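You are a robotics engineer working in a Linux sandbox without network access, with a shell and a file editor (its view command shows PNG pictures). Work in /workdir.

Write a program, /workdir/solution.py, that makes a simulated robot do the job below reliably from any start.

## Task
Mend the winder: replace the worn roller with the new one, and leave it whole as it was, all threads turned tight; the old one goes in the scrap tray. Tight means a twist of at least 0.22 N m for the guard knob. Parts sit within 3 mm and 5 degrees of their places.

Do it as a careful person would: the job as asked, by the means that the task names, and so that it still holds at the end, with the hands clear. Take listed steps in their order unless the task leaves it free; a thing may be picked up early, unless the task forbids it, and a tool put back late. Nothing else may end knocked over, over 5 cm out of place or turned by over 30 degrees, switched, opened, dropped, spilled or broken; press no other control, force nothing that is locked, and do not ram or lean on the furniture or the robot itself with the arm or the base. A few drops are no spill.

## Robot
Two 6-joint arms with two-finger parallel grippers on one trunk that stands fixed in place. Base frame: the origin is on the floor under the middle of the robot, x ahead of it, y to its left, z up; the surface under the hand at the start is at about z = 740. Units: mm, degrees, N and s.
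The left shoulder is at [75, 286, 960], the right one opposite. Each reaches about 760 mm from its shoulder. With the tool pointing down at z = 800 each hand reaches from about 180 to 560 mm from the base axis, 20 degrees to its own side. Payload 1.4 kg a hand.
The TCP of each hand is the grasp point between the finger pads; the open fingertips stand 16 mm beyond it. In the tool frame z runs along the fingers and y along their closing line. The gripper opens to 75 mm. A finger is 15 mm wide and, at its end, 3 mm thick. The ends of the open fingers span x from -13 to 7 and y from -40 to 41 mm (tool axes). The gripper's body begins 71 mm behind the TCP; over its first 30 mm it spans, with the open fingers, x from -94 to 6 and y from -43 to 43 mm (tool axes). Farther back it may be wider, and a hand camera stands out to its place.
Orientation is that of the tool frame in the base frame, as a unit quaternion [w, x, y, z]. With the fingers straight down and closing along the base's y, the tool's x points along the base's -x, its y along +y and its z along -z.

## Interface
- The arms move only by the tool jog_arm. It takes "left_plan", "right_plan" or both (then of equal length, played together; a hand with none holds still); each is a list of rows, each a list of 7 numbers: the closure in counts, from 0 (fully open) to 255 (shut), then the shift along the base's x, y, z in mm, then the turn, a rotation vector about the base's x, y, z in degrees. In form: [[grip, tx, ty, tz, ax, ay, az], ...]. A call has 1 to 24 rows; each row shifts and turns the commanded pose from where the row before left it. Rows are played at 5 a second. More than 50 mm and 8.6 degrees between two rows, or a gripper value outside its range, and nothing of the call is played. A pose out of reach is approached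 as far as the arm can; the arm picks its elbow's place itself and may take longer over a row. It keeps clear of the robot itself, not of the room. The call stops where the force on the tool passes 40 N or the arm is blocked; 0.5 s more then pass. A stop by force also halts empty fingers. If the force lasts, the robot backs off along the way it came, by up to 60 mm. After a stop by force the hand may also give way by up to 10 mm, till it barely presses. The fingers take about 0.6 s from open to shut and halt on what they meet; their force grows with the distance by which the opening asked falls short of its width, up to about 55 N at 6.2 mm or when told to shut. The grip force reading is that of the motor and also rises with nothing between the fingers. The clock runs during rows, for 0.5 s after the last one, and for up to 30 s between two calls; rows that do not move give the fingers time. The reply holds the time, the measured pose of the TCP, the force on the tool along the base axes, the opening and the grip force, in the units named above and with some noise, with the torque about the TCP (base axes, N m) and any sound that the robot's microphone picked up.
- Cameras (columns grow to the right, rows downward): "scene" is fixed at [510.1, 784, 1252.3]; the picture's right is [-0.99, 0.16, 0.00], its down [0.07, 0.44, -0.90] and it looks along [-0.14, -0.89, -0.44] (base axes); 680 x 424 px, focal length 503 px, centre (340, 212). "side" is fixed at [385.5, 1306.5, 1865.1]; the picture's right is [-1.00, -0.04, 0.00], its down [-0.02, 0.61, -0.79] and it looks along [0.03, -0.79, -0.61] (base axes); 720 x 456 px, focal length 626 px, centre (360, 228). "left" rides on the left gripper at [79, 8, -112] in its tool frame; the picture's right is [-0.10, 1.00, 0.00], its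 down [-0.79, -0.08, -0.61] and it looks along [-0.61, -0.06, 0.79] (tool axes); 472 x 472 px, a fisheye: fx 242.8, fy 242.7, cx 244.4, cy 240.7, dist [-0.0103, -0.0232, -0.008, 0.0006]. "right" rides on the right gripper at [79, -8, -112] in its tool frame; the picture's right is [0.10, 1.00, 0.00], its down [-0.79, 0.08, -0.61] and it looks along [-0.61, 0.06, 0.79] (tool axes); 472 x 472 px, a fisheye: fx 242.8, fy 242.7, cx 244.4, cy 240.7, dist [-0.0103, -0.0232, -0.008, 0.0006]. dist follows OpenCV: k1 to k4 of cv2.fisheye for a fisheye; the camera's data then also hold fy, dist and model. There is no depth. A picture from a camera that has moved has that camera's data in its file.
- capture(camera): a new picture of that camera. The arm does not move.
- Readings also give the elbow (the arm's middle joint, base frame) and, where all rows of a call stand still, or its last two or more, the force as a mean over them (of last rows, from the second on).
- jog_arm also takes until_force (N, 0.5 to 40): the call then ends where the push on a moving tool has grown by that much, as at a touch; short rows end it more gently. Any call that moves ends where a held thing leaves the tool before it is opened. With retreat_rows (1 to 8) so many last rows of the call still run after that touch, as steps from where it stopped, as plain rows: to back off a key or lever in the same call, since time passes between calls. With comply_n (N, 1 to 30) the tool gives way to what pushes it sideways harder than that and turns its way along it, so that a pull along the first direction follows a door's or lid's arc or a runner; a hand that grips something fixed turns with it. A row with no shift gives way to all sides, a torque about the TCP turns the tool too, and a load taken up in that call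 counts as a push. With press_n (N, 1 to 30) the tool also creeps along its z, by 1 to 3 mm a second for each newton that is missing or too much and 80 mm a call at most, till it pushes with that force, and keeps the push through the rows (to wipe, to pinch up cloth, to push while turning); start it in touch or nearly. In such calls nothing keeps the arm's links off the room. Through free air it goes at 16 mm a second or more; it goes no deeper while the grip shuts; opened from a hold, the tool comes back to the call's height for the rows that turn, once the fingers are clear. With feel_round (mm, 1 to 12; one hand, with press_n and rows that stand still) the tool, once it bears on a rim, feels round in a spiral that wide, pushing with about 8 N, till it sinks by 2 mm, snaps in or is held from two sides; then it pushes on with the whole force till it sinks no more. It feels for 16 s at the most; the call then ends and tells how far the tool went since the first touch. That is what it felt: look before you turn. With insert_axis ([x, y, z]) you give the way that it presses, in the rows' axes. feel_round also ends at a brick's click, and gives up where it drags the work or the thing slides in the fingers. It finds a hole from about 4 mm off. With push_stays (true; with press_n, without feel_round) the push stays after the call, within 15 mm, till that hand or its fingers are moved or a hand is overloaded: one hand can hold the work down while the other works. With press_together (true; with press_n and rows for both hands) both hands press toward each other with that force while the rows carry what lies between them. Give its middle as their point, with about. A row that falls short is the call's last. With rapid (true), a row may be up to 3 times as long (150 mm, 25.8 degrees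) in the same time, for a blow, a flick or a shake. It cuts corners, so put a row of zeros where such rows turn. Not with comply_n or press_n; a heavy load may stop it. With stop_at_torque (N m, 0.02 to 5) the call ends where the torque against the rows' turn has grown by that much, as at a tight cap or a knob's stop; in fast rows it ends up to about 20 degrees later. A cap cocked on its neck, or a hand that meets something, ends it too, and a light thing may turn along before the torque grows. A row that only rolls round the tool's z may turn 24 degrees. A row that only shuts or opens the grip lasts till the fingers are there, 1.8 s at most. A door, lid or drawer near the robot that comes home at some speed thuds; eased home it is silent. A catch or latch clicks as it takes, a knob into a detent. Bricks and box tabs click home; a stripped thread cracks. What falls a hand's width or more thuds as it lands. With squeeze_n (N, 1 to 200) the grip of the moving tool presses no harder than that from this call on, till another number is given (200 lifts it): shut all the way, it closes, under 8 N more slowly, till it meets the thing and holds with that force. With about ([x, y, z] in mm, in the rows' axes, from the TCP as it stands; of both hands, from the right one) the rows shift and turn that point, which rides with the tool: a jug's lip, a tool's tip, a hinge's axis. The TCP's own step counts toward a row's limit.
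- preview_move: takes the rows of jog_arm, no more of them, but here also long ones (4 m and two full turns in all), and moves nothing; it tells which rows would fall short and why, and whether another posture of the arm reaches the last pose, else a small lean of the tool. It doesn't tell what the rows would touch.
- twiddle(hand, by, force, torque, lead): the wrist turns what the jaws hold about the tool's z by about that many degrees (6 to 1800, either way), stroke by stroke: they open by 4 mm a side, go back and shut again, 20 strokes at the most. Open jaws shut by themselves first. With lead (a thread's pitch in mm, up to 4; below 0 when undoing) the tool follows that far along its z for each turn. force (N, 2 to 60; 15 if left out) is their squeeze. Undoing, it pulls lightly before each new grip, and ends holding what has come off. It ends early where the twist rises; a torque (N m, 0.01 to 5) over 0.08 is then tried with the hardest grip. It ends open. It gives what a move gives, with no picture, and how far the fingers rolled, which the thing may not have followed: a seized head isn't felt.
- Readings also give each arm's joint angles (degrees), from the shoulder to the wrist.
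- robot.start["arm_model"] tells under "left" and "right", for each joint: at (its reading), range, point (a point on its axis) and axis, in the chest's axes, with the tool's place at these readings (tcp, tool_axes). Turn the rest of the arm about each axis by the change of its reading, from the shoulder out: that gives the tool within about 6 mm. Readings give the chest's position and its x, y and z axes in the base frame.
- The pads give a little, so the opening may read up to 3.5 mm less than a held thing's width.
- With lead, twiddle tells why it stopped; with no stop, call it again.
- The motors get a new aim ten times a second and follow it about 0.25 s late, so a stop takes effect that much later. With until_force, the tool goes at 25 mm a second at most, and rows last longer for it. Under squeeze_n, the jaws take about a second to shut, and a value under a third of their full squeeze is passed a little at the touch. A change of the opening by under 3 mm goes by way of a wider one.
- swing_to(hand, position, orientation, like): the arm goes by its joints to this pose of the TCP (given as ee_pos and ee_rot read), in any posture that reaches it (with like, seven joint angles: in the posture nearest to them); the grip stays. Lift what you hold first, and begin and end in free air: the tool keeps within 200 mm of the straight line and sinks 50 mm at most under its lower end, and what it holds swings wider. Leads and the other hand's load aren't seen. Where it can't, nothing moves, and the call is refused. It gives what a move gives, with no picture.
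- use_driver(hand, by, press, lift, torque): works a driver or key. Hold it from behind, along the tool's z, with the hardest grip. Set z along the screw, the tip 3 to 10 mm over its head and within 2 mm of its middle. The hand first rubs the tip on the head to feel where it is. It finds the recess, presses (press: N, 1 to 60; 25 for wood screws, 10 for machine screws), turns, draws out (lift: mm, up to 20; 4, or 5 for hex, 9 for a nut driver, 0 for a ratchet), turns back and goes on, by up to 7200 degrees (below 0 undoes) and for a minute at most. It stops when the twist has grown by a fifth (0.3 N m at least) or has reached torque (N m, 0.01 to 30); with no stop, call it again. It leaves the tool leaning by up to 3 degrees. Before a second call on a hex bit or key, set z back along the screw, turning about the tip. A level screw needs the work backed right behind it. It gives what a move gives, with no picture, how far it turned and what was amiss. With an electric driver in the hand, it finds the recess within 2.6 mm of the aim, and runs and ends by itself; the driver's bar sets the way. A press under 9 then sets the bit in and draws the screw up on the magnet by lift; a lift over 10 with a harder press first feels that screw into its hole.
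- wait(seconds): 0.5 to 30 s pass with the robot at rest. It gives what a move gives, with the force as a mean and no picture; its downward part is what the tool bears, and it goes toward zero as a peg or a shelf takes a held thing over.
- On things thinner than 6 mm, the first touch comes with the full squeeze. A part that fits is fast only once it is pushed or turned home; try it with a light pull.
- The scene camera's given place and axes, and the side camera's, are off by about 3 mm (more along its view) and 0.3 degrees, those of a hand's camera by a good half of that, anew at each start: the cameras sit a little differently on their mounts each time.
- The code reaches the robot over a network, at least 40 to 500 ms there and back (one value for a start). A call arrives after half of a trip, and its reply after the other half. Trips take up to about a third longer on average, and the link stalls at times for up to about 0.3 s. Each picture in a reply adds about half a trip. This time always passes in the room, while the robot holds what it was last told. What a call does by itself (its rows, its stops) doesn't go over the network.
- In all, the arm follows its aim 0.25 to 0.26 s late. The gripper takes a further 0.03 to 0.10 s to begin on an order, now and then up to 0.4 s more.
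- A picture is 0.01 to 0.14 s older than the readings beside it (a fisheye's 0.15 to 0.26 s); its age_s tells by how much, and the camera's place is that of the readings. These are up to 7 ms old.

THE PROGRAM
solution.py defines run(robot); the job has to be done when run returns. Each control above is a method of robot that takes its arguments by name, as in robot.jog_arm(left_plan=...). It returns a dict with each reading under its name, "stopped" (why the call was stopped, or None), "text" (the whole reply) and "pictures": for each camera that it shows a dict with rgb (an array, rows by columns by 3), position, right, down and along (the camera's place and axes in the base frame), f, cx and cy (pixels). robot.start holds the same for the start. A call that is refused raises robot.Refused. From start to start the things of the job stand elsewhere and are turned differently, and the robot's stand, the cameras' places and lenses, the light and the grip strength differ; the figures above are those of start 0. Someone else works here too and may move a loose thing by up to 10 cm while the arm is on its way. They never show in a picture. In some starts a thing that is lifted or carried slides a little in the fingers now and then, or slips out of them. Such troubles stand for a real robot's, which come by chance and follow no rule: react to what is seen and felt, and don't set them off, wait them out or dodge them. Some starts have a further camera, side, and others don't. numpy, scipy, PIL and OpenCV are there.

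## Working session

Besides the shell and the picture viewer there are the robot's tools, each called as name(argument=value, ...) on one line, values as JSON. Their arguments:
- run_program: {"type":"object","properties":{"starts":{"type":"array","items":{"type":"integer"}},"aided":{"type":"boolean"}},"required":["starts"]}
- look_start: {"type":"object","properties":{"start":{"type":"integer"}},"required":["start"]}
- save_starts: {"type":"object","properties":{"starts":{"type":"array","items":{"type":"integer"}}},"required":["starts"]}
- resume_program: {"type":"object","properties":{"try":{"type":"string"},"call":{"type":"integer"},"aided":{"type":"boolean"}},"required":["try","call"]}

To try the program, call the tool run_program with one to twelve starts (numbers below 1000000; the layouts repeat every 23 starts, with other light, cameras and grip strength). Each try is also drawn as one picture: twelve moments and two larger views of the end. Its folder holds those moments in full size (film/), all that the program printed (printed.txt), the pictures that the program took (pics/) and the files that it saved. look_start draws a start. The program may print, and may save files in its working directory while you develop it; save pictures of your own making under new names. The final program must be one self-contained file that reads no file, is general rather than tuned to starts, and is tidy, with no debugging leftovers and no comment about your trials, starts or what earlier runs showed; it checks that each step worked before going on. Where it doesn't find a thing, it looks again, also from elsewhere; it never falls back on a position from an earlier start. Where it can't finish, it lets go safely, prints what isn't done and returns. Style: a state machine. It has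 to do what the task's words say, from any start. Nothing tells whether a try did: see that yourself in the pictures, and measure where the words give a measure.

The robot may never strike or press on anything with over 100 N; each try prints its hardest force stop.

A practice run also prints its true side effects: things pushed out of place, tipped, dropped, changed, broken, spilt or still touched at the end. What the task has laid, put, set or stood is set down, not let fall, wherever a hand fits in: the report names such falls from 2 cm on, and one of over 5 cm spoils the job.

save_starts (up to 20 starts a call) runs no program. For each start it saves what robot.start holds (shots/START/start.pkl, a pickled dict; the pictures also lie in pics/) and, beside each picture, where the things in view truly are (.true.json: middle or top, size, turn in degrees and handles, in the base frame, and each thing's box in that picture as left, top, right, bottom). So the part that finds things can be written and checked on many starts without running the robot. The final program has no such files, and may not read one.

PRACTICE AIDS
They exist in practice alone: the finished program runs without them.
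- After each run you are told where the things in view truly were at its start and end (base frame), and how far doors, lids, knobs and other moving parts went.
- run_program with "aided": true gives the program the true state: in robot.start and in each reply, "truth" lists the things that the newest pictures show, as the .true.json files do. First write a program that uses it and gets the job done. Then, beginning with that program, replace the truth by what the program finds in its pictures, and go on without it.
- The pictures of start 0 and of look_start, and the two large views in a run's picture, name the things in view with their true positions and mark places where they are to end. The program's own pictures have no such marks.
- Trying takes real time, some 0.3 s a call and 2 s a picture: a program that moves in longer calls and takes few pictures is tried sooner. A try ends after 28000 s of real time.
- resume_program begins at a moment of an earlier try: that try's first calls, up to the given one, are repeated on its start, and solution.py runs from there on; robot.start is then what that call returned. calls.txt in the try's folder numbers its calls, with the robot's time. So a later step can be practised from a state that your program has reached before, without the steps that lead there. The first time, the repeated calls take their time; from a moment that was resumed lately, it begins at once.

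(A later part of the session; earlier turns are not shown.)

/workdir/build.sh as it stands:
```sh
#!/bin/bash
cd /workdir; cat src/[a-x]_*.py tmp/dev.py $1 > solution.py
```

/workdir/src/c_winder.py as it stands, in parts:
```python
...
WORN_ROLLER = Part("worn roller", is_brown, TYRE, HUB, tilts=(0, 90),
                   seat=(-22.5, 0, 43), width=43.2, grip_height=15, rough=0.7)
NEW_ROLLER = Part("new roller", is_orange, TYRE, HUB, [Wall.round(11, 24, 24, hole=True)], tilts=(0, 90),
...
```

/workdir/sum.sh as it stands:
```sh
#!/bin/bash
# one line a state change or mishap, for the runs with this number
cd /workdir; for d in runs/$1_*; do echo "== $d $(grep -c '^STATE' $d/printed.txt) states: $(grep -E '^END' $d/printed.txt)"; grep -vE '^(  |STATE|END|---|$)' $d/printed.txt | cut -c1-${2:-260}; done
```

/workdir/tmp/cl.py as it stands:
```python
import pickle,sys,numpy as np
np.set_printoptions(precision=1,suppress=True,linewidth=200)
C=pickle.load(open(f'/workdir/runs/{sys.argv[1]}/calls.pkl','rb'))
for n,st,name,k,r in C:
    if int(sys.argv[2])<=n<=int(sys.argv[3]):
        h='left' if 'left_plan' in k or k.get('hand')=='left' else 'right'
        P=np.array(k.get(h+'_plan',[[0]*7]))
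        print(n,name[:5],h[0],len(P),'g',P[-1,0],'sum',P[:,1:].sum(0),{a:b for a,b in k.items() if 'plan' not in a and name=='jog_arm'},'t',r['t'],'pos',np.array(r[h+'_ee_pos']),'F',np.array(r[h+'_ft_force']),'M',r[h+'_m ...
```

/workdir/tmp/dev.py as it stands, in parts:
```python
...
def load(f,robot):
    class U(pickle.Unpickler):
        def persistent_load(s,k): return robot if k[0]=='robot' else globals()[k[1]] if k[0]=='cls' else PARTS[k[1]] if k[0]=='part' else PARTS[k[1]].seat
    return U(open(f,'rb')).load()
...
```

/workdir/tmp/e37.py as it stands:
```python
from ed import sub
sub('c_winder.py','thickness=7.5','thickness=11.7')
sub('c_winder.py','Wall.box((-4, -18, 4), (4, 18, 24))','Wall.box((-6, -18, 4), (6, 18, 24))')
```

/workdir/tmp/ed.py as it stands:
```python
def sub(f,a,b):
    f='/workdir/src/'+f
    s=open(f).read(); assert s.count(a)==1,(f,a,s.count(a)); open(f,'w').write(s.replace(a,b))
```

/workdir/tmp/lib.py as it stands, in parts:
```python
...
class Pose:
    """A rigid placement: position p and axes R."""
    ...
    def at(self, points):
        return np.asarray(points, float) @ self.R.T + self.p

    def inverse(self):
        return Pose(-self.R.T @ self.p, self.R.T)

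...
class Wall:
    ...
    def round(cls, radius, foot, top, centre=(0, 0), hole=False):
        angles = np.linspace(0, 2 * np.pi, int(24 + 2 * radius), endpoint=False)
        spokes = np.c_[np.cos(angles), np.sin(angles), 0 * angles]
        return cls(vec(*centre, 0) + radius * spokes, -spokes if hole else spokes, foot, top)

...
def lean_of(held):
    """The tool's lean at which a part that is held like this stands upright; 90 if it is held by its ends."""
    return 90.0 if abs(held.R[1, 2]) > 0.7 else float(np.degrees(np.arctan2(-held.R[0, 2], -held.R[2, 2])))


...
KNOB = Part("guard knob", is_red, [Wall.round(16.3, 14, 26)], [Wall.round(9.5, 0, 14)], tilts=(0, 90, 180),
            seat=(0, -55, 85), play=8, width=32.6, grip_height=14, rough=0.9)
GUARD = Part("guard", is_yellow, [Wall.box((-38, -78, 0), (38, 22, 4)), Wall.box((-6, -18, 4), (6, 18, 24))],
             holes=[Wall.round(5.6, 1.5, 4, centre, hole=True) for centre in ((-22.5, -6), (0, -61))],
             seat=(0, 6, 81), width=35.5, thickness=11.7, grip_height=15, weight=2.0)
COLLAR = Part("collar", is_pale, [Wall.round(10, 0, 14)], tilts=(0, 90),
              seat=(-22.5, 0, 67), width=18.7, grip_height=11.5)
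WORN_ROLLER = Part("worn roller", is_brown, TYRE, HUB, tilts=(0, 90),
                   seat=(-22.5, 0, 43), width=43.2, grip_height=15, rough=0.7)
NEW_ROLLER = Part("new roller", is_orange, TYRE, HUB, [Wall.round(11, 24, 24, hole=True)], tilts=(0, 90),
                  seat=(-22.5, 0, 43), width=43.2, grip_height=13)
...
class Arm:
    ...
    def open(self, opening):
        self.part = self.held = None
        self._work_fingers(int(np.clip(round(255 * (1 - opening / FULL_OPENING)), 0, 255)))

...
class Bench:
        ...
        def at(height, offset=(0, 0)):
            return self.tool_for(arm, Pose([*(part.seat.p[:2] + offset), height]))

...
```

run_program(starts=[125,129,122,130], aided=true)

```text
start 125: the program ran to its end; ended at 741 s after 351 calls; force stops 0; side effects: none; picture: runs/049_start125/film.png
truly, at the start (base frame, mm): roller middle [481.0, -257.0, 752.0], turned -101.0 degrees; idler wheel middle [457.0, 0.0, 795.0], turned -90.0 degrees; roller guard middle [435.0, -22.0, 833.0], turned -90.0 degrees; guard knob middle [435.0, -55.0, 838.0], turned -90.0 degrees; worn roller middle [413.0, 0.0, 795.0], turned -90.0 degrees; scrap tray top [435.0, 290.0, 744.0], turned 0.0 degrees; scrap tray middle [435.0, 290.0, 754.0], turned 0.0 degrees; leaflet middle [672.0, -40.0, 873.0], turned -80.0 degrees
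truly, at the end (base frame, mm): roller middle [412.0, 0.0, 795.0], turned -101.0 degrees; idler wheel middle [458.0, 0.0, 795.0], turned -90.0 degrees; spacer collar middle [412.0, 0.0, 814.0], turned -106.0 degrees; spacer collar middle [458.0, 0.0, 814.0], turned -90.0 degrees; roller guard middle [436.0, -22.0, 833.0], turned -90.0 degrees; guard knob middle [435.0, -55.0, 838.0], turned -16.0 degrees; worn roller middle [433.0, 287.0, 756.0], turned -90.0 degrees; scrap tray top [435.0, 285.0, 744.0], turned 0.0 degrees; scrap tray middle [435.0, 285.0, 754.0], turned 0.0 degrees; leaflet middle [672.0, -40.0, 873.0], turned -80.0 degrees
-----------------------------------------------------------------------------------------------------------------------------------------------------------------------------------------------------------------------------------------------------------------------------------------------------------------------------------------------------------------------------------------------------------------------------------------------------------------------------------------------------------------------------------------------------------------------------------------------------------------------------------------------------------------------------------------------------------------------------------------------------------------------------------------------------------------------------------------------------------------------------------------------------------------------------------------------------------------------------------------------------------------------------------------------------------------------------------------------------------------------------------------------------------------------------------------------------------------------------------------------------------------------------------------------------------------------------------------------------------------------------------------------------------------------------------------------------------------------------------------------------------------------------------------------------------------------------------------------------------------------------------------------------------------------------------------------------------------------------------------------------------------------------------------------------------------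----------------------------------------------------------------------------------------------------------------------------------------------------------------------------------------------------------------------------------------------------------------------------------------------------------------------------------------------------------------------------------------------------------------------------------------------------------------------------------------------------------------------------------------------------------------------------------------------------------------------------------------------------------------------------------------------------------------------------------------------------------------------------------

start 129: the program ran to its end; ended at 800 s after 376 calls; force stops 0; side effects: none; picture: runs/049_start129/film.png
truly, at the start (base frame, mm): roller middle [584.0, -85.0, 752.0], turned 28.0 degrees; idler wheel middle [508.0, -50.0, 795.0], turned -90.0 degrees; roller guard middle [485.0, -72.0, 833.0], turned -90.0 degrees; guard knob middle [485.0, -105.0, 838.0], turned -90.0 degrees; worn roller middle [463.0, -50.0, 795.0], turned -90.0 degrees; scrap tray top [485.0, 240.0, 744.0], turned 0.0 degrees; scrap tray middle [485.0, 240.0, 754.0], turned 0.0 degrees
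truly, at the end (base frame, mm): roller middle [463.0, -50.0, 795.0], turned -1.0 degrees; idler wheel middle [508.0, -50.0, 795.0], turned -90.0 degrees; spacer collar middle [508.0, -50.0, 814.0], turned -90.0 degrees; roller guard middle [486.0, -71.0, 833.0], turned -90.0 degrees; guard knob middle [485.0, -105.0, 838.0], turned -46.0 degrees; worn roller middle [486.0, 240.0, 756.0], turned -90.0 degrees; scrap tray top [487.0, 240.0, 744.0], turned 0.0 degrees; scrap tray middle [487.0, 240.0, 754.0], turned 0.0 degrees; leaflet middle [759.0, -94.0, 873.0], turned -98.0 degrees
-----------------------------------------------------------------------------------------------------------------------------------------------------------------------------------------------------------------------------------------------------------------------------------------------------------------------------------------------------------------------------------------------------------------------------------------------------------------------------------------------------------------------------------------------------------------------------------------------------------------------------------------------------------------------------------------------------------------------------------------------------------------------------------------------------------------------------------------------------------------------------------------------------------------------------------------------------------------------------------------------------------------------------------------------------------------------------------------------------------------------------------------------------------------------------------------------------------------------------------------------------------------------------------------------------------------------------------------------------------------------------------------------------------------------------------------------------------------------------------------------------------------------------------------------------------------------------------------------------------------------------------------------------------------------------------------------------------------------------------------------------------------------------------------------------------------------------------------------------------------------------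----------------------------------------------------------------------------------------------------------------------------------------------------------------------------------------------------------------------------------------------------------------------------------------------------------------------------------------------------------------------------------------------------------------------------------------------------------------------------------------------------------------------------------------------------------------------------------------------------------------------------------------------------------------------------------------------------------------------

start 122: the program ran to its end; ended at 871 s after 436 calls; force stops 0; side effects: none; picture: runs/049_start122/film.png
truly, at the start (base frame, mm): roller middle [453.0, -424.0, 752.0], turned -31.0 degrees; idler wheel middle [508.0, -150.0, 795.0], turned -90.0 degrees; spacer collar middle [463.0, -150.0, 814.0], turned -90.0 degrees; roller guard middle [485.0, -172.0, 833.0], turned -90.0 degrees; guard knob middle [485.0, -205.0, 838.0], turned -90.0 degrees; worn roller middle [463.0, -150.0, 795.0], turned -90.0 degrees; scrap tray top [485.0, 140.0, 744.0], turned 0.0 degrees; scrap tray middle [485.0, 140.0, 754.0], turned 0.0 degrees
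truly, at the end (base frame, mm): roller middle [463.0, -149.0, 795.0], turned -32.0 degrees; idler wheel middle [508.0, -150.0, 795.0], turned -90.0 degrees; spacer collar middle [462.0, -150.0, 814.0], turned -29.0 degrees; spacer collar middle [508.0, -150.0, 814.0], turned -90.0 degrees; roller guard middle [486.0, -171.0, 833.0], turned -90.0 degrees; guard knob middle [485.0, -205.0, 838.0], turned -47.0 degrees; worn roller middle [485.0, 141.0, 756.0], turned -15.0 degrees; scrap tray top [485.0, 140.0, 744.0], turned 0.0 degrees; scrap tray middle [485.0, 140.0, 754.0], turned 0.0 degrees; leaflet middle [748.0, -85.0, 873.0], turned -71.0 degrees
-----------------------------------------------------------------------------------------------------------------------------------------------------------------------------------------------------------------------------------------------------------------------------------------------------------------------------------------------------------------------------------------------------------------------------------------------------------------------------------------------------------------------------------------------------------------------------------------------------------------------------------------------------------------------------------------------------------------------------------------------------------------------------------------------------------------------------------------------------------------------------------------------------------------------------------------------------------------------------------------------------------------------------------------------------------------------------------------------------------------------------------------------------------------------------------------------------------------------------------------------------------------------------------------------------------------------------------------------------------------------------------------------------------------------------------------------------------------------------------------------------------------------------------------------------------------------------------------------------------------------------------------------------------------------------------------------------------------------------------------------------------------------------------------------------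----------------------------------------------------------------------------------------------------------------------------------------------------------------------------------------------------------------------------------------------------------------------------------------------------------------------------------------------------------------------------------------------------------------------------------------------------------------------------------------------------------------------------------------------------------------------------------------------------------------------------------------------------------------------------------------------------------------------------------------------------------------------------------------------

start 130: the program ran to its end; ended at 1000 s after 489 calls; force stops 0; side effects: none; picture: runs/049_start130/film.png
truly, at the start (base frame, mm): roller middle [404.0, -462.0, 752.0], turned 161.0 degrees; idler wheel middle [508.0, -100.0, 795.0], turned -90.0 degrees; roller guard middle [485.0, -122.0, 833.0], turned -90.0 degrees; guard knob middle [485.0, -155.0, 838.0], turned -90.0 degrees; worn roller middle [463.0, -100.0, 795.0], turned -90.0 degrees; scrap tray top [485.0, 190.0, 744.0], turned 0.0 degrees; scrap tray middle [485.0, 190.0, 754.0], turned 0.0 degrees
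truly, at the end (base frame, mm): roller middle [463.0, -100.0, 795.0], turned 161.0 degrees; idler wheel middle [508.0, -100.0, 795.0], turned -90.0 degrees; spacer collar middle [463.0, -100.0, 814.0], turned -95.0 degrees; spacer collar middle [508.0, -100.0, 814.0], turned -90.0 degrees; roller guard middle [486.0, -121.0, 833.0], turned -90.0 degrees; guard knob middle [485.0, -155.0, 838.0], turned 160.0 degrees; worn roller middle [484.0, 191.0, 756.0], turned -15.0 degrees; scrap tray top [485.0, 190.0, 744.0], turned 0.0 degrees; scrap tray middle [485.0, 190.0, 754.0], turned 0.0 degrees
-----------------------------------------------------------------------------------------------------------------------------------------------------------------------------------------------------------------------------------------------------------------------------------------------------------------------------------------------------------------------------------------------------------------------------------------------------------------------------------------------------------------------------------------------------------------------------------------------------------------------------------------------------------------------------------------------------------------------------------------------------------------------------------------------------------------------------------------------------------------------------------------------------------------------------------------------------------------------------------------------------------------------------------------------------------------------------------------------------------------------------------------------------------------------------------------------------------------------------------------------------------------------------------------------------------------------------------------------------------------------------------------------------------------------------------------------------------------------------------------------------------------------------------------------------------------------------------------------------------------------------------------------------------------------------------------------------------------------------------------------------------------------------------------------------------------------------------------------------------------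----------------------------------------------------------------------------------------------------------------------------------------------------------------------------------------------------------------------------------------------------------------------------------------------------------------------------------------------------------------------------------------------------------------------------------------------------------------------------------------------------------------------------------------------------------------------------------------------------------------------------------------------------------------------------------------------------------------------------------
```

```bash
cd /workdir && ./sum.sh 049; for s in 125 129; do sed -n '/^STATE scrap/,/^STATE fit_new/p' runs/049_start$s/printed.txt | cut -c1-200; done; python - <<'P'
import pickle,numpy as np
for s in (125,129):
    L=pickle.load(open(f'/workdir/runs/049_start{s}/log.pkl','rb'))
    for i,l in enumerate(L):
        if l['hand']=='left' and l['truth']:
            T=l['truth']
            print(s,i,l['call'],l['tag'],[(t.get('name'),t.get('middle')) for t in T if 'tray' in str(t.get('name')) or 'worn' in str(t.get('name'))] if isinstance(T,list) else T)
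P
```

```text
== runs/049_start122 13 states: END call 436 t 870.6
fit_collar: the collar does not sit in its place
The winder is mended.
== runs/049_start125 12 states: END call 351 t 741.4
The winder is mended.
== runs/049_start129 12 states: END call 376 t 800.1
The winder is mended.
== runs/049_start130 12 states: END call 489 t 1000.0
The winder is mended.
STATE scrap_worn_roller call 154 t 336.2
  pic 29 call 157 l n 116 d 2.8 at [ -4.6 290.6  80.1] 0
   hold worn roller [0.9  0.9  0.9  0.33] [ 0.39 -0.02 -0.87  0.09  0.66 -0.  ]
  pic 30 call 158 l n 118 d 0.2 at [ -4.7 290.7  80.2] 0
   lowered 0 [-1.44  2.   -0.92]
  pic 31 call 164 l n 106 d 0.2 at [ -6.8 293.9  67.4] 0
STATE fit_new_roller call 164 t 354.1
STATE scrap_worn_roller call 156 t 347.9
  pic 31 call 159 l n 97 d 3.0 at [ -6.9 289.4  77.7] 0
   hold worn roller [0.85 0.85 0.32 0.27] [ 0.45 -0.03 -0.35 -0.14  3.1  -0.  ]
  pic 32 call 160 l n 95 d 0.1 at [ -6.9 289.3  77.6] 0
   lowered 0 [-0.24 -1.94 -0.11]
  pic 33 call 166 l n 89 d 0.4 at [ -6.5 291.3  66.3] 0
STATE fit_new_roller call 166 t 365.7
125 0 3 survey survey [('worn roller', None), ('scrap tray', None), ('scrap tray', None)]
125 1 5 survey sightings [('worn roller', None), ('scrap tray', None), ('scrap tray', None)]
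125 24 144 take_off_worn_roller hover_over [('worn roller', None), ('scrap tray', None), ('scrap tray', None)]
125 25 147 take_off_worn_roller hover_over [('worn roller', None), ('scrap tray', None), ('scrap tray', None)]
125 26 149 take_off_worn_roller pick_up [('worn roller', None), ('scrap tray', None), ('scrap tray', None)]
125 27 152 take_off_worn_roller pick_up [('worn roller', None), ('scrap tray', None), ('scrap tray', None)]
125 28 154 take_off_worn_roller check_hold [('worn roller', None), ('scrap tray', None), ('scrap tray', None)]
125 29 157 scrap_worn_roller check_hold [('worn roller', None), ('scrap tray', None), ('scrap tray', None)]
125 30 158 scrap_worn_roller scrap_worn_roller [('worn roller', None), ('scrap tray', None), ('scrap tray', None)]
125 31 164 scrap_worn_roller sightings [('worn roller', None), ('scrap tray', None), ('scrap tray', None)]
129 0 3 survey survey [('worn roller', None), ('scrap tray', None), ('scrap tray', None)]
129 1 5 survey sightings [('worn roller', None), ('scrap tray', None), ('scrap tray', None)]
129 26 144 take_off_worn_roller hover_over [('worn roller', None), ('scrap tray', None), ('scrap tray', None)]
129 27 147 take_off_worn_roller hover_over [('worn roller', None), ('scrap tray', None), ('scrap tray', None)]
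129 28 149 take_off_worn_roller pick_up [('worn roller', None), ('scrap tray', None), ('scrap tray', None)]
129 29 152 take_off_worn_roller pick_up [('worn roller', None), ('scrap tray', None), ('scrap tray', None)]
129 30 156 take_off_worn_roller check_hold [('worn roller', None), ('scrap tray', None), ('scrap tray', None)]
129 31 159 scrap_worn_roller check_hold [('worn roller', None), ('scrap tray', None), ('scrap tray', None)]
129 32 160 scrap_worn_roller scrap_worn_roller [('worn roller', None), ('scrap tray', None), ('scrap tray', None)]
129 33 166 scrap_worn_roller sightings [('worn roller', None), ('scrap tray', None), ('scrap tray', None)]
```

```bash
cd /workdir && for s in 122 130; do echo == $s; sed -n '/^STATE fit_new/,$p' runs/049_start$s/printed.txt | grep -v "^  pic\|^---" | cut -c1-170 | grep -v "^   in [0-9-]\|^   twist" ; done
```

```text
== 122
STATE fit_new_roller call 183 t 384.0
   between new roller 0.76 0.9
   grasp new roller 0.73 [-0.12 -0.01 -0.    0.    0.   -0.  ] lean 5 tilt 0 gap 42.9
   hold new roller [0.92 0.92 0.92 0.52] [ 0.4   0.11 -1.33  0.1   2.13  0.  ]
   hold new roller [0.93 0.93 0.93 0.51] [ 0.08  0.06 -1.03  0.04  2.36 -0.  ]
   over 87.0 [-20.86  -0.08  91.95] [-0.64  0.29 -0.95  0.32  0.04 -0.25]
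   in [-23.24  -0.59  78.88] [0.4, 0.2, -1.5]
   lowered 0 [ 0.19  0.54 -0.02]
STATE fit_collar call 212 t 433.4
   between collar 0.61 0.82
   grasp collar 0.63 [ 1.06  1.06 -0.   -0.    0.   -0.  ] lean 10 tilt 0 gap 18.5
   hold collar [0.92 0.93 0.41 0.35] [ 0.48 -0.61 -1.    0.42  0.57 -0.  ]
   hold collar [0.47 0.48 0.26 0.27] [ 0.11 -0.64 -1.13  0.52  0.01  0.  ]
   over 87.0 [-21.17   0.92  92.25] [-0.28 -0.56 -1.25  0.02  0.13 -0.01]
   in [-23.06   0.33  79.64] [-1.5, -1.1, -0.6]
   lowered 0 [0.11 0.24 0.74]
fit_collar: the collar does not sit in its place
STATE fit_collar call 245 t 487.9
STATE fit_guard call 245 t 487.9
   between guard 0.73 0.93
   grasp guard 0.65 [ 0.13 -0.04 -0.    0.    0.   -0.02] lean 5 tilt 0 gap 35.5
   hold guard [0.88 0.88 0.87 0.87] [-0.71 -0.02 -0.72 -0.13  0.08  0.16]
   hold guard [0.87 0.87 0.87 0.79] [-0.73  0.11 -0.69 -0.43  0.42  0.12]
   over 95.5 [ 1.57  6.67 99.8 ] [-0.65 -0.25 -0.3  -0.32  0.14  0.08]
   over 89.0 [ 1.71  6.57 95.2 ] [-0.87 -0.13 -2.21 -0.3  -0.14 -0.09]
   in [ 1.44  6.61 93.96] [-4.5, -1.1, 1.0]
   hold guard [0.87 0.87 0.87 0.78] [-0.49  0.11 -0.7  -0.48  0.17  0.21]
   over 95.5 [  1.34   6.26 101.66] [-0.56  0.08 -2.17 -0.14 -0.14  0.25]
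   over 89.0 [ 1.48  6.9  95.03] [-0.93 -0.62 -2.06  0.07 -0.85 -0.05]
   in [ 1.08  6.28 93.36] [-3.5, -0.9, 1.4]
   hold guard [0.83 0.83 0.83 0.69] [-0.55 -0.04 -0.23  0.09  0.34  0.28]
   over 95.5 [  3.5    6.9  100.37] [-0.55 -0.53 -0.86 -0.14  0.24 -0.27]
   over 89.0 [ 2.55  5.72 93.96] [ 0.2   0.43 -0.98  0.38 -0.37  0.2 ]
   in [ 1.97  6.03 92.92] [-4.7, -0.1, 1.3]
   hold guard [0.82 0.82 0.82 0.69] [-0.38 -0.05 -0.32  0.04  0.35  0.24]
   over 95.5 [ -1.42   6.46 100.82] [ 0.33 -0.09 -1.32 -0.2   0.14  0.33]
   over 89.0 [-1.67  6.09 91.36] [ 0.51  0.29  1.63 -0.13 -0.23 -0.08]
   in [-1.65  6.26 84.49] [0.0, 0.7, -2.3]
   lowered 0 [ 0.32 -0.12  0.92]
STATE fit_knob call 350 t 657.0
   strokes (np.int64(-60), np.int64(120), 5)
   between guard knob 0.86 0.77
   grasp guard knob 0.6 [ 0.11 -0.45 -0.   -0.   -0.    0.  ] lean 5 tilt 0 gap 33.1
   hold guard knob [0.69 0.67 0.43 0.39] [-0.15 -0.16  0.06  0.37 -0.39 -0.  ]
   hold guard knob [0.89 0.89 0.45 0.41] [ 0.11  0.09 -0.24 -0.24  0.69  0.  ]
   over [  1.43 -54.17  97.85]
   on [ -2.1  -54.94  93.66]
   turned [ -1.55 -53.32  93.06]
   pull 0.3
STATE tighten_knob call 371 t 693.4
   strokes (np.int64(-60), np.int64(120), 5)
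   STOP 425 stopped in row 14 (right hand): the torque grew by the amount asked; the commanded pose is now the measured one
STATE inspect call 433 t 864.3
   seat guard [ 0.23  0.24  0.86 -0.    0.    0.  ]
   seat guard knob [ 0.05 -0.25 -1.69  0.    0.    0.  ]
The winder is mended.
END call 436 t 870.6
== 130
STATE fit_new_roller call 193 t 428.5
   between new roller 0.89 0.88
   grasp new roller 0.86 [ 0.02  0.12 -0.   -0.    0.   -0.  ] lean 0 tilt 0 gap 43.5
   hold new roller [0.93 0.93 0.93 0.94] [ 0.14  0.04 -1.14 -0.16  2.04 -0.  ]
   hold new roller [0.93 0.93 0.93 0.9 ] [-0.25 -0.04 -0.6  -0.35  2.38 -0.  ]
   over 87.0 [-21.76   0.2   88.79] [ 0.04  0.2   2.2   0.04 -0.37 -0.09]
   in [-23.55   0.    79.19] [-0.6, -1.2, -1.4]
   lowered 0 [ 0.14  0.72 -1.33]
STATE fit_collar call 228 t 492.7
   between collar 0.7 0.56
   grasp collar 0.33 [-1.67  0.74 -0.    0.    0.   -0.  ] lean 0 tilt 0 gap 18.9
   hold collar [0.34 0.21 0.21 0.2 ] [-0.06  0.17  0.4  -0.05 -0.01 -0.  ]
   hold collar [0.6  0.65 0.33 0.37] [ 0.49  0.17 -0.22 -0.2   0.22 -0.  ]
   over 87.0 [-21.27   0.47  93.08] [-0.25 -0.15 -2.07  0.31  0.18 -0.37]
   in [-24.41  -0.18  80.87] [0.1, 0.3, -0.9]
   lowered 0 [-0.63  1.3   0.17]
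STATE fit_guard call 262 t 553.4
   between guard 0.72 0.93
   grasp guard 0.62 [ 0.39  0.02 -0.    0.    0.    0.28] lean 5 tilt 0 gap 35.8
   hold guard [0.88 0.89 0.89 0.88] [-0.69 -0.05 -1.04 -0.46 -0.23 -0.08]
   hold guard [0.85 0.85 0.85 0.85] [-0.67  0.05 -0.95 -0.52  0.15 -0.09]
   over 95.5 [  0.59   6.29 100.57] [ 0.12  0.15 -1.08 -0.23 -0.15  0.05]
   over 89.0 [ 0.98  7.51 94.49] [-0.23 -1.03 -1.49 -0.25 -0.18  0.05]
   in [-1.35  5.91 83.3 ] [-2.2, -0.6, -1.2]
   lowered 0 [ 1.2  -0.58  1.6 ]
STATE fit_knob call 298 t 615.0
   strokes (np.int64(-60), np.int64(120), 0)
   between guard knob 0.91 0.87
   grasp guard knob 0.94 [-0.05  0.53 -0.   -0.    0.   -0.  ] lean 0 tilt 0 gap 32.9
   hold guard knob [0.94 0.95 0.94 0.44] [-0.09  0.43 -1.11 -1.26 -0.3   0.  ]
   hold guard knob [0.91 0.89 0.91 0.42] [ 0.43  0.38 -1.52 -0.9   0.87  0.  ]
   over [  0.93 -54.73  97.02]
   on [ -1.55 -54.64  93.13]
   turned [ -0.26 -52.78  92.8 ]
   pull 0.2
STATE tighten_knob call 317 t 648.5
   strokes (np.int64(-60), np.int64(120), 0)
   STOP 325 stopped in row 5 (right hand): the torque grew by the amount asked; the commanded pose is now the measured one
   STOP 345 stopped in row 6 (right hand): the torque grew by the amount asked; the commanded pose is now the measured one
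   STOP 360 stopped in row 5 (right hand): the torque grew by the amount asked; the commanded pose is now the measured one
   STOP 375 stopped in row 5 (right hand): the torque grew by the amount asked; the commanded pose is now the measured one
   STOP 403 stopped in row 5 (right hand): the torque grew by the amount asked; the commanded pose is now the measured one
   STOP 414 stopped in row 12 (right hand): the torque grew by the amount asked; the commanded pose is now the measured one
   STOP 429 stopped in row 5 (right hand): the torque grew by the amount asked; the commanded pose is now the measured one
   STOP 445 stopped in row 5 (right hand): the torque grew by the amount asked; the commanded pose is now the measured one
   STOP 464 stopped in row 5 (right hand): the torque grew by the amount asked; the commanded pose is now the measured one
STATE inspect call 486 t 993.4
   seat guard [ 0.29  1.05  1.02 -0.    0.    0.  ]
   seat guard knob [ 0.    0.18 -1.33 -0.   -0.   -0.  ]
The winder is mended.
END call 489 t 1000.0
```

```bash
cd /workdir && python - <<'P'
import pickle,numpy as np
for s in (125,129):
    L=pickle.load(open(f'/workdir/runs/049_start{s}/log.pkl','rb'))
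    last=None
    for i,l in enumerate(L):
        if l['truth']:
            T=[{k:v for k,v in t.items() if k not in('box','size')} for t in l['truth'] if 'tray' in str(t.get('name'))][-1:]
            if T and T!=last: print(s,i,l['call'],l['tag'],T); last=T
P
python tmp/cl.py 049_start125 155 166; python tmp/cl.py 049_start129 157 168;  sed -n '/^STATE tighten/,$p' runs/049_start130/printed.txt | grep -v "^  pic\|^---" | cut -c1-70 | tr '\n' ';' | sed 's/  */ /g; s/stopped in row/r/g; s/(right hand): the torque grew by t[a-z ]*//g'
```

```text
125 0 3 survey survey [{'name': 'scrap tray', 'centre': [435.0, 290.0, 754.0], 'yaw': 0.0, 'tilt': 0, 'foot_top_z': [740.0, 768.0]}]
125 31 164 scrap_worn_roller sightings [{'name': 'scrap tray', 'centre': [435.0, 285.0, 754.0], 'yaw': 0.0, 'tilt': 0, 'foot_top_z': [740.0, 768.0]}]
129 0 3 survey survey [{'name': 'scrap tray', 'centre': [485.0, 240.0, 754.0], 'yaw': 0.0, 'tilt': 0, 'foot_top_z': [740.0, 768.0]}]
129 33 166 scrap_worn_roller sightings [{'name': 'scrap tray', 'centre': [487.0, 240.0, 754.0], 'yaw': 0.0, 'tilt': 0, 'foot_top_z': [740.0, 768.0]}]
155 jog_a l 18 g 255.0 sum [ 21.  289.   -6.5  -1.    0.3  -0.2] {} t 340.9 pos [429.3 290.5 856.9] F [ 1.3 -0.2 -1.2] M 0.0 gap 43.5  []
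156 jog_a l 6 g 255.0 sum [  0.4  -0.1 -41.3  -0.   -0.1  -0. ] {} t 342.8 pos [429.8 288.6 817.1] F [ 1.8  0.5 -0.7] M 0.01 gap 43.5  []
159 jog_a l 10 g 255.0 sum [  0.8   0.6 -48.5   0.5  -0.4   0.1] {} t 345.9 pos [428.9 291.6 768.4] F [ 0.9  0.4 -0.7] M -0.04 gap 43.5  []
160 jog_a l 11 g 255.0 sum [ -1.2   1.4 -15.9   0.2   0.3   0.1] {} t 348.8 pos [428.9 291.5 759.6] F [-2.3  0.3  3. ] M -0.02 gap 43.5  []
161 jog_a l 1 g 255.0 sum [-0.1  0.   5.5  0.1 -0.4 -0. ] {} t 349.6 pos [428.9 292.1 760.1] F [ 1.5 -0.7  1.7] M 0.01 gap 43.5  []
162 jog_a l 2 g 50 sum [0 0 0 0 0 0] {} t 351.1 pos [428.9 292.3 760.2] F [ 0.6  0.  -0.1] M 0.0 gap 60.6  []
163 jog_a l 12 g 50.0 sum [-0.6  0.8 45.5  0.  -0.   0.1] {} t 354.1 pos [427.8 292.1 804.2] F [ 1.4 -0.5  0.1] M 0.0 gap 60.6  []
165 jog_a l 15 g 50.0 sum [-135.    84.6  154.8   -0.9   -6.    -0.2] {} t 358.2 pos [294.  376.6 960.5] F [ 0.  -0.5  0.3] M -0.01 gap 60.6  []
166 jog_a r 16 g 134.0 sum [198.6 120.6 -85.5  -1.4  -0.4   0.7] {} t 362.1 pos [ 482.5 -253.7  874.3] F [0.9 0.6 0.1] M 0.01 gap 35.8  []
157 jog_a l 18 g 255.0 sum [ 24.9 295.7 -15.8   1.4   0.2   0.1] {} t 352.4 pos [478.8 238.4 852. ] F [-0.3  0.1 -0.6] M 0.04 gap 43.3  []
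158 jog_a l 6 g 255.0 sum [  0.7  -0.3 -34.1  -0.1  -0.1  -0. ] {} t 354.3 pos [479.6 237.4 819.4] F [1.8 0.1 0.5] M 0.03 gap 43.3  []
161 jog_a l 10 g 255.0 sum [  0.7   2.4 -47.    0.4  -0.2   0.1] {} t 357.5 pos [481.4 238.5 773.8] F [ 1.1 -0.5 -0.3] M 0.0 gap 43.3  []
162 jog_a l 12 g 255.0 sum [ -0.7  -0.9 -15.9   0.1   0.5  -0.5] {} t 360.5 pos [481.8 238.3 764.8] F [-2.   0.   3.5] M 0.03 gap 43.3  []
163 jog_a l 1 g 255.0 sum [ 0.3 -0.2  6.2 -0.1 -0.3 -0. ] {} t 361.3 pos [482.2 237.4 765.4] F [0.4 0.1 1. ] M -0.01 gap 43.3  []
164 jog_a l 2 g 50 sum [0 0 0 0 0 0] {} t 362.6 pos [482.3 238.5 765.5] F [1.4 0.4 0. ] M 0.01 gap 60.4  []
165 jog_a l 12 g 50.0 sum [ 0.   0.3 45.4 -0.  -0.1  0. ] {} t 365.7 pos [479.9 239.1 808. ] F [-1.2  1.1 -0.3] M 0.03 gap 60.4  []
167 jog_a l 17 g 50.0 sum [-179.9  146.2  148.4    0.9   14.4    0.9] {} t 371.9 pos [301.9 384.2 958.8] F [ 0.5 -0.3 -0.7] M -0.01 gap 60.4  []
168 jog_a r 24 g 134.0 sum [284.  298.6 -87.5  -2.5 -20.6  -8.7] {} t 377.4 pos [578.9 -79.3 871.7] F [-1.7 -1.7 -1. ] M 0.02 gap 35.9  []
STATE tighten_knob call 317 t 648.5; strokes (np.int64(-60), np.int64(120), 0); in -60 0.05; STOP 325 r 5 ; twist 47.8 0.07; twist 44.9 0.06; twist 42.0 0.07; twist 38.6 0.06; twist 35.8 0.05; in -59 0.05; in -60 0.08; STOP 345 r 6 ; twist 47.8 0.02; twist 44.6 0.08; twist 41.9 0.02; twist 38.8 0.07; twist 35.5 0.07; in -59 0.06; STOP 360 r 5 ; twist 47.5 0.05; twist 44.8 0.06; twist 41.7 0.08; twist 38.7 0.06; twist 35.7 0.09; in -59 0.06; STOP 375 r 5 ; twist 47.6 0.05; twist 44.8 0.06; twist 41.8 0.06; twist 38.6 0.07; twist 35.4 0.07; in -59 0.05; in -59 0.08; in -59 0.05; in -59 0.08; STOP 403 r 5 ; twist 47.7 0.07; twist 44.6 0.02; twist 41.3 0.08; twist 39.0 0.07; twist 35.5 0.08; STOP 414 r 12 ; twist 46.9 0.08; twist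 43.9 0.06; twist 41.0 0.05; twist 37.9 0.05; twist 34.8 0.05; STOP 429 r 5 ; twist 47.7 0.07; twist 44.8 0.04; twist 41.6 0.08; twist 38.5 0.06; twist 35.7 0.06; in -59 0.07; STOP 445 r 5 ; twist 47.5 0.06; twist 44.6 0.05; twist 41.6 0.04; twist 38.6 0.06; twist 35.3 0.03; in -59 0.04; in -60 0.01; STOP 464 r 5 ; twist 47.5 0.01; twist 44.6 0.07; twist 41.6 0.09; twist 38.8 0.06; twist 35.7 0.05; in -59 0.04; in -58 0.32; twist 48.7 0.5; twist 47.2 0.63;STATE inspect call 486 t 993.4; seat guard [ 0.29 1.05 1.02 -0. 0. 0. ]; seat guard knob [ 0. 0.18 -1.33 -0. -0. -0. ];The winder is mended.;END call 489 t 1000.0;
```

```bash
cd /workdir/tmp && cat ../src/[a-x]_*.py > lib.py && python - <<'P'
import pickle,glob,numpy as np
from lib import *
np.set_printoptions(precision=1,suppress=True)
for d in sorted(glob.glob('/workdir/runs/04[79]_*')):
    L=pickle.load(open(d+'/log.pkl','rb'))
    out=[]
    for l in L:
        if l['part'] and l['held'] and 'check_hold' in l['tag']:
            held=Pose(*l['held']); part={p.name:p for p in (KNOB,GUARD,COLLAR,WORN_ROLLER,NEW_ROLLER)}[l['part']]
            tips=np.array([(x,s*l['gap']/2,16) for x in (5,-13) for s in (-1,1)])
            z=held.inverse().at(tips)[:,2]
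            if part is WORN_ROLLER and l['hand']=='left': out.append((round(lean_of(held)),z.min().round(1),round(float(np.degrees(held.R[1,2])),1)))
    print(d[-12:],out[-1:])
P
```

```text
047_start103 [(19, np.float64(1.8), 0.2)]
047_start107 [(9, np.float64(5.1), 0.2)]
047_start108 [(15, np.float64(5.9), 0.1)]
047_start109 [(9, np.float64(5.3), 0.8)]
047_start110 [(9, np.float64(5.2), 0.3)]
047_start111 [(0, np.float64(10.2), -0.6)]
047_start112 [(14, np.float64(3.2), 0.5)]
047_start113 [(1, np.float64(12.7), -0.5)]
047_start114 [(0, np.float64(8.8), -0.4)]
047_start115 [(14, np.float64(3.2), 0.4)]
047_start116 [(9, np.float64(6.7), 0.4)]
/047_start31 [(0, np.float64(7.4), 0.4)]
049_start122 [(10, np.float64(8.0), 0.4)]
049_start125 [(4, np.float64(3.6), 0.4)]
049_start129 [(24, np.float64(2.5), 0.5)]
049_start130 [(10, np.float64(7.5), 0.3)]
```

```bash
cd /workdir/tmp && python - <<'P'
from ed import sub
sub('c_winder.py','width=43.2, grip_height=15, rough=0.7)','width=43.2, grip_height=17.5, rough=0.7)')
P
cd .. && ./build.sh tmp/empty.py
```

```text
(no output)
```

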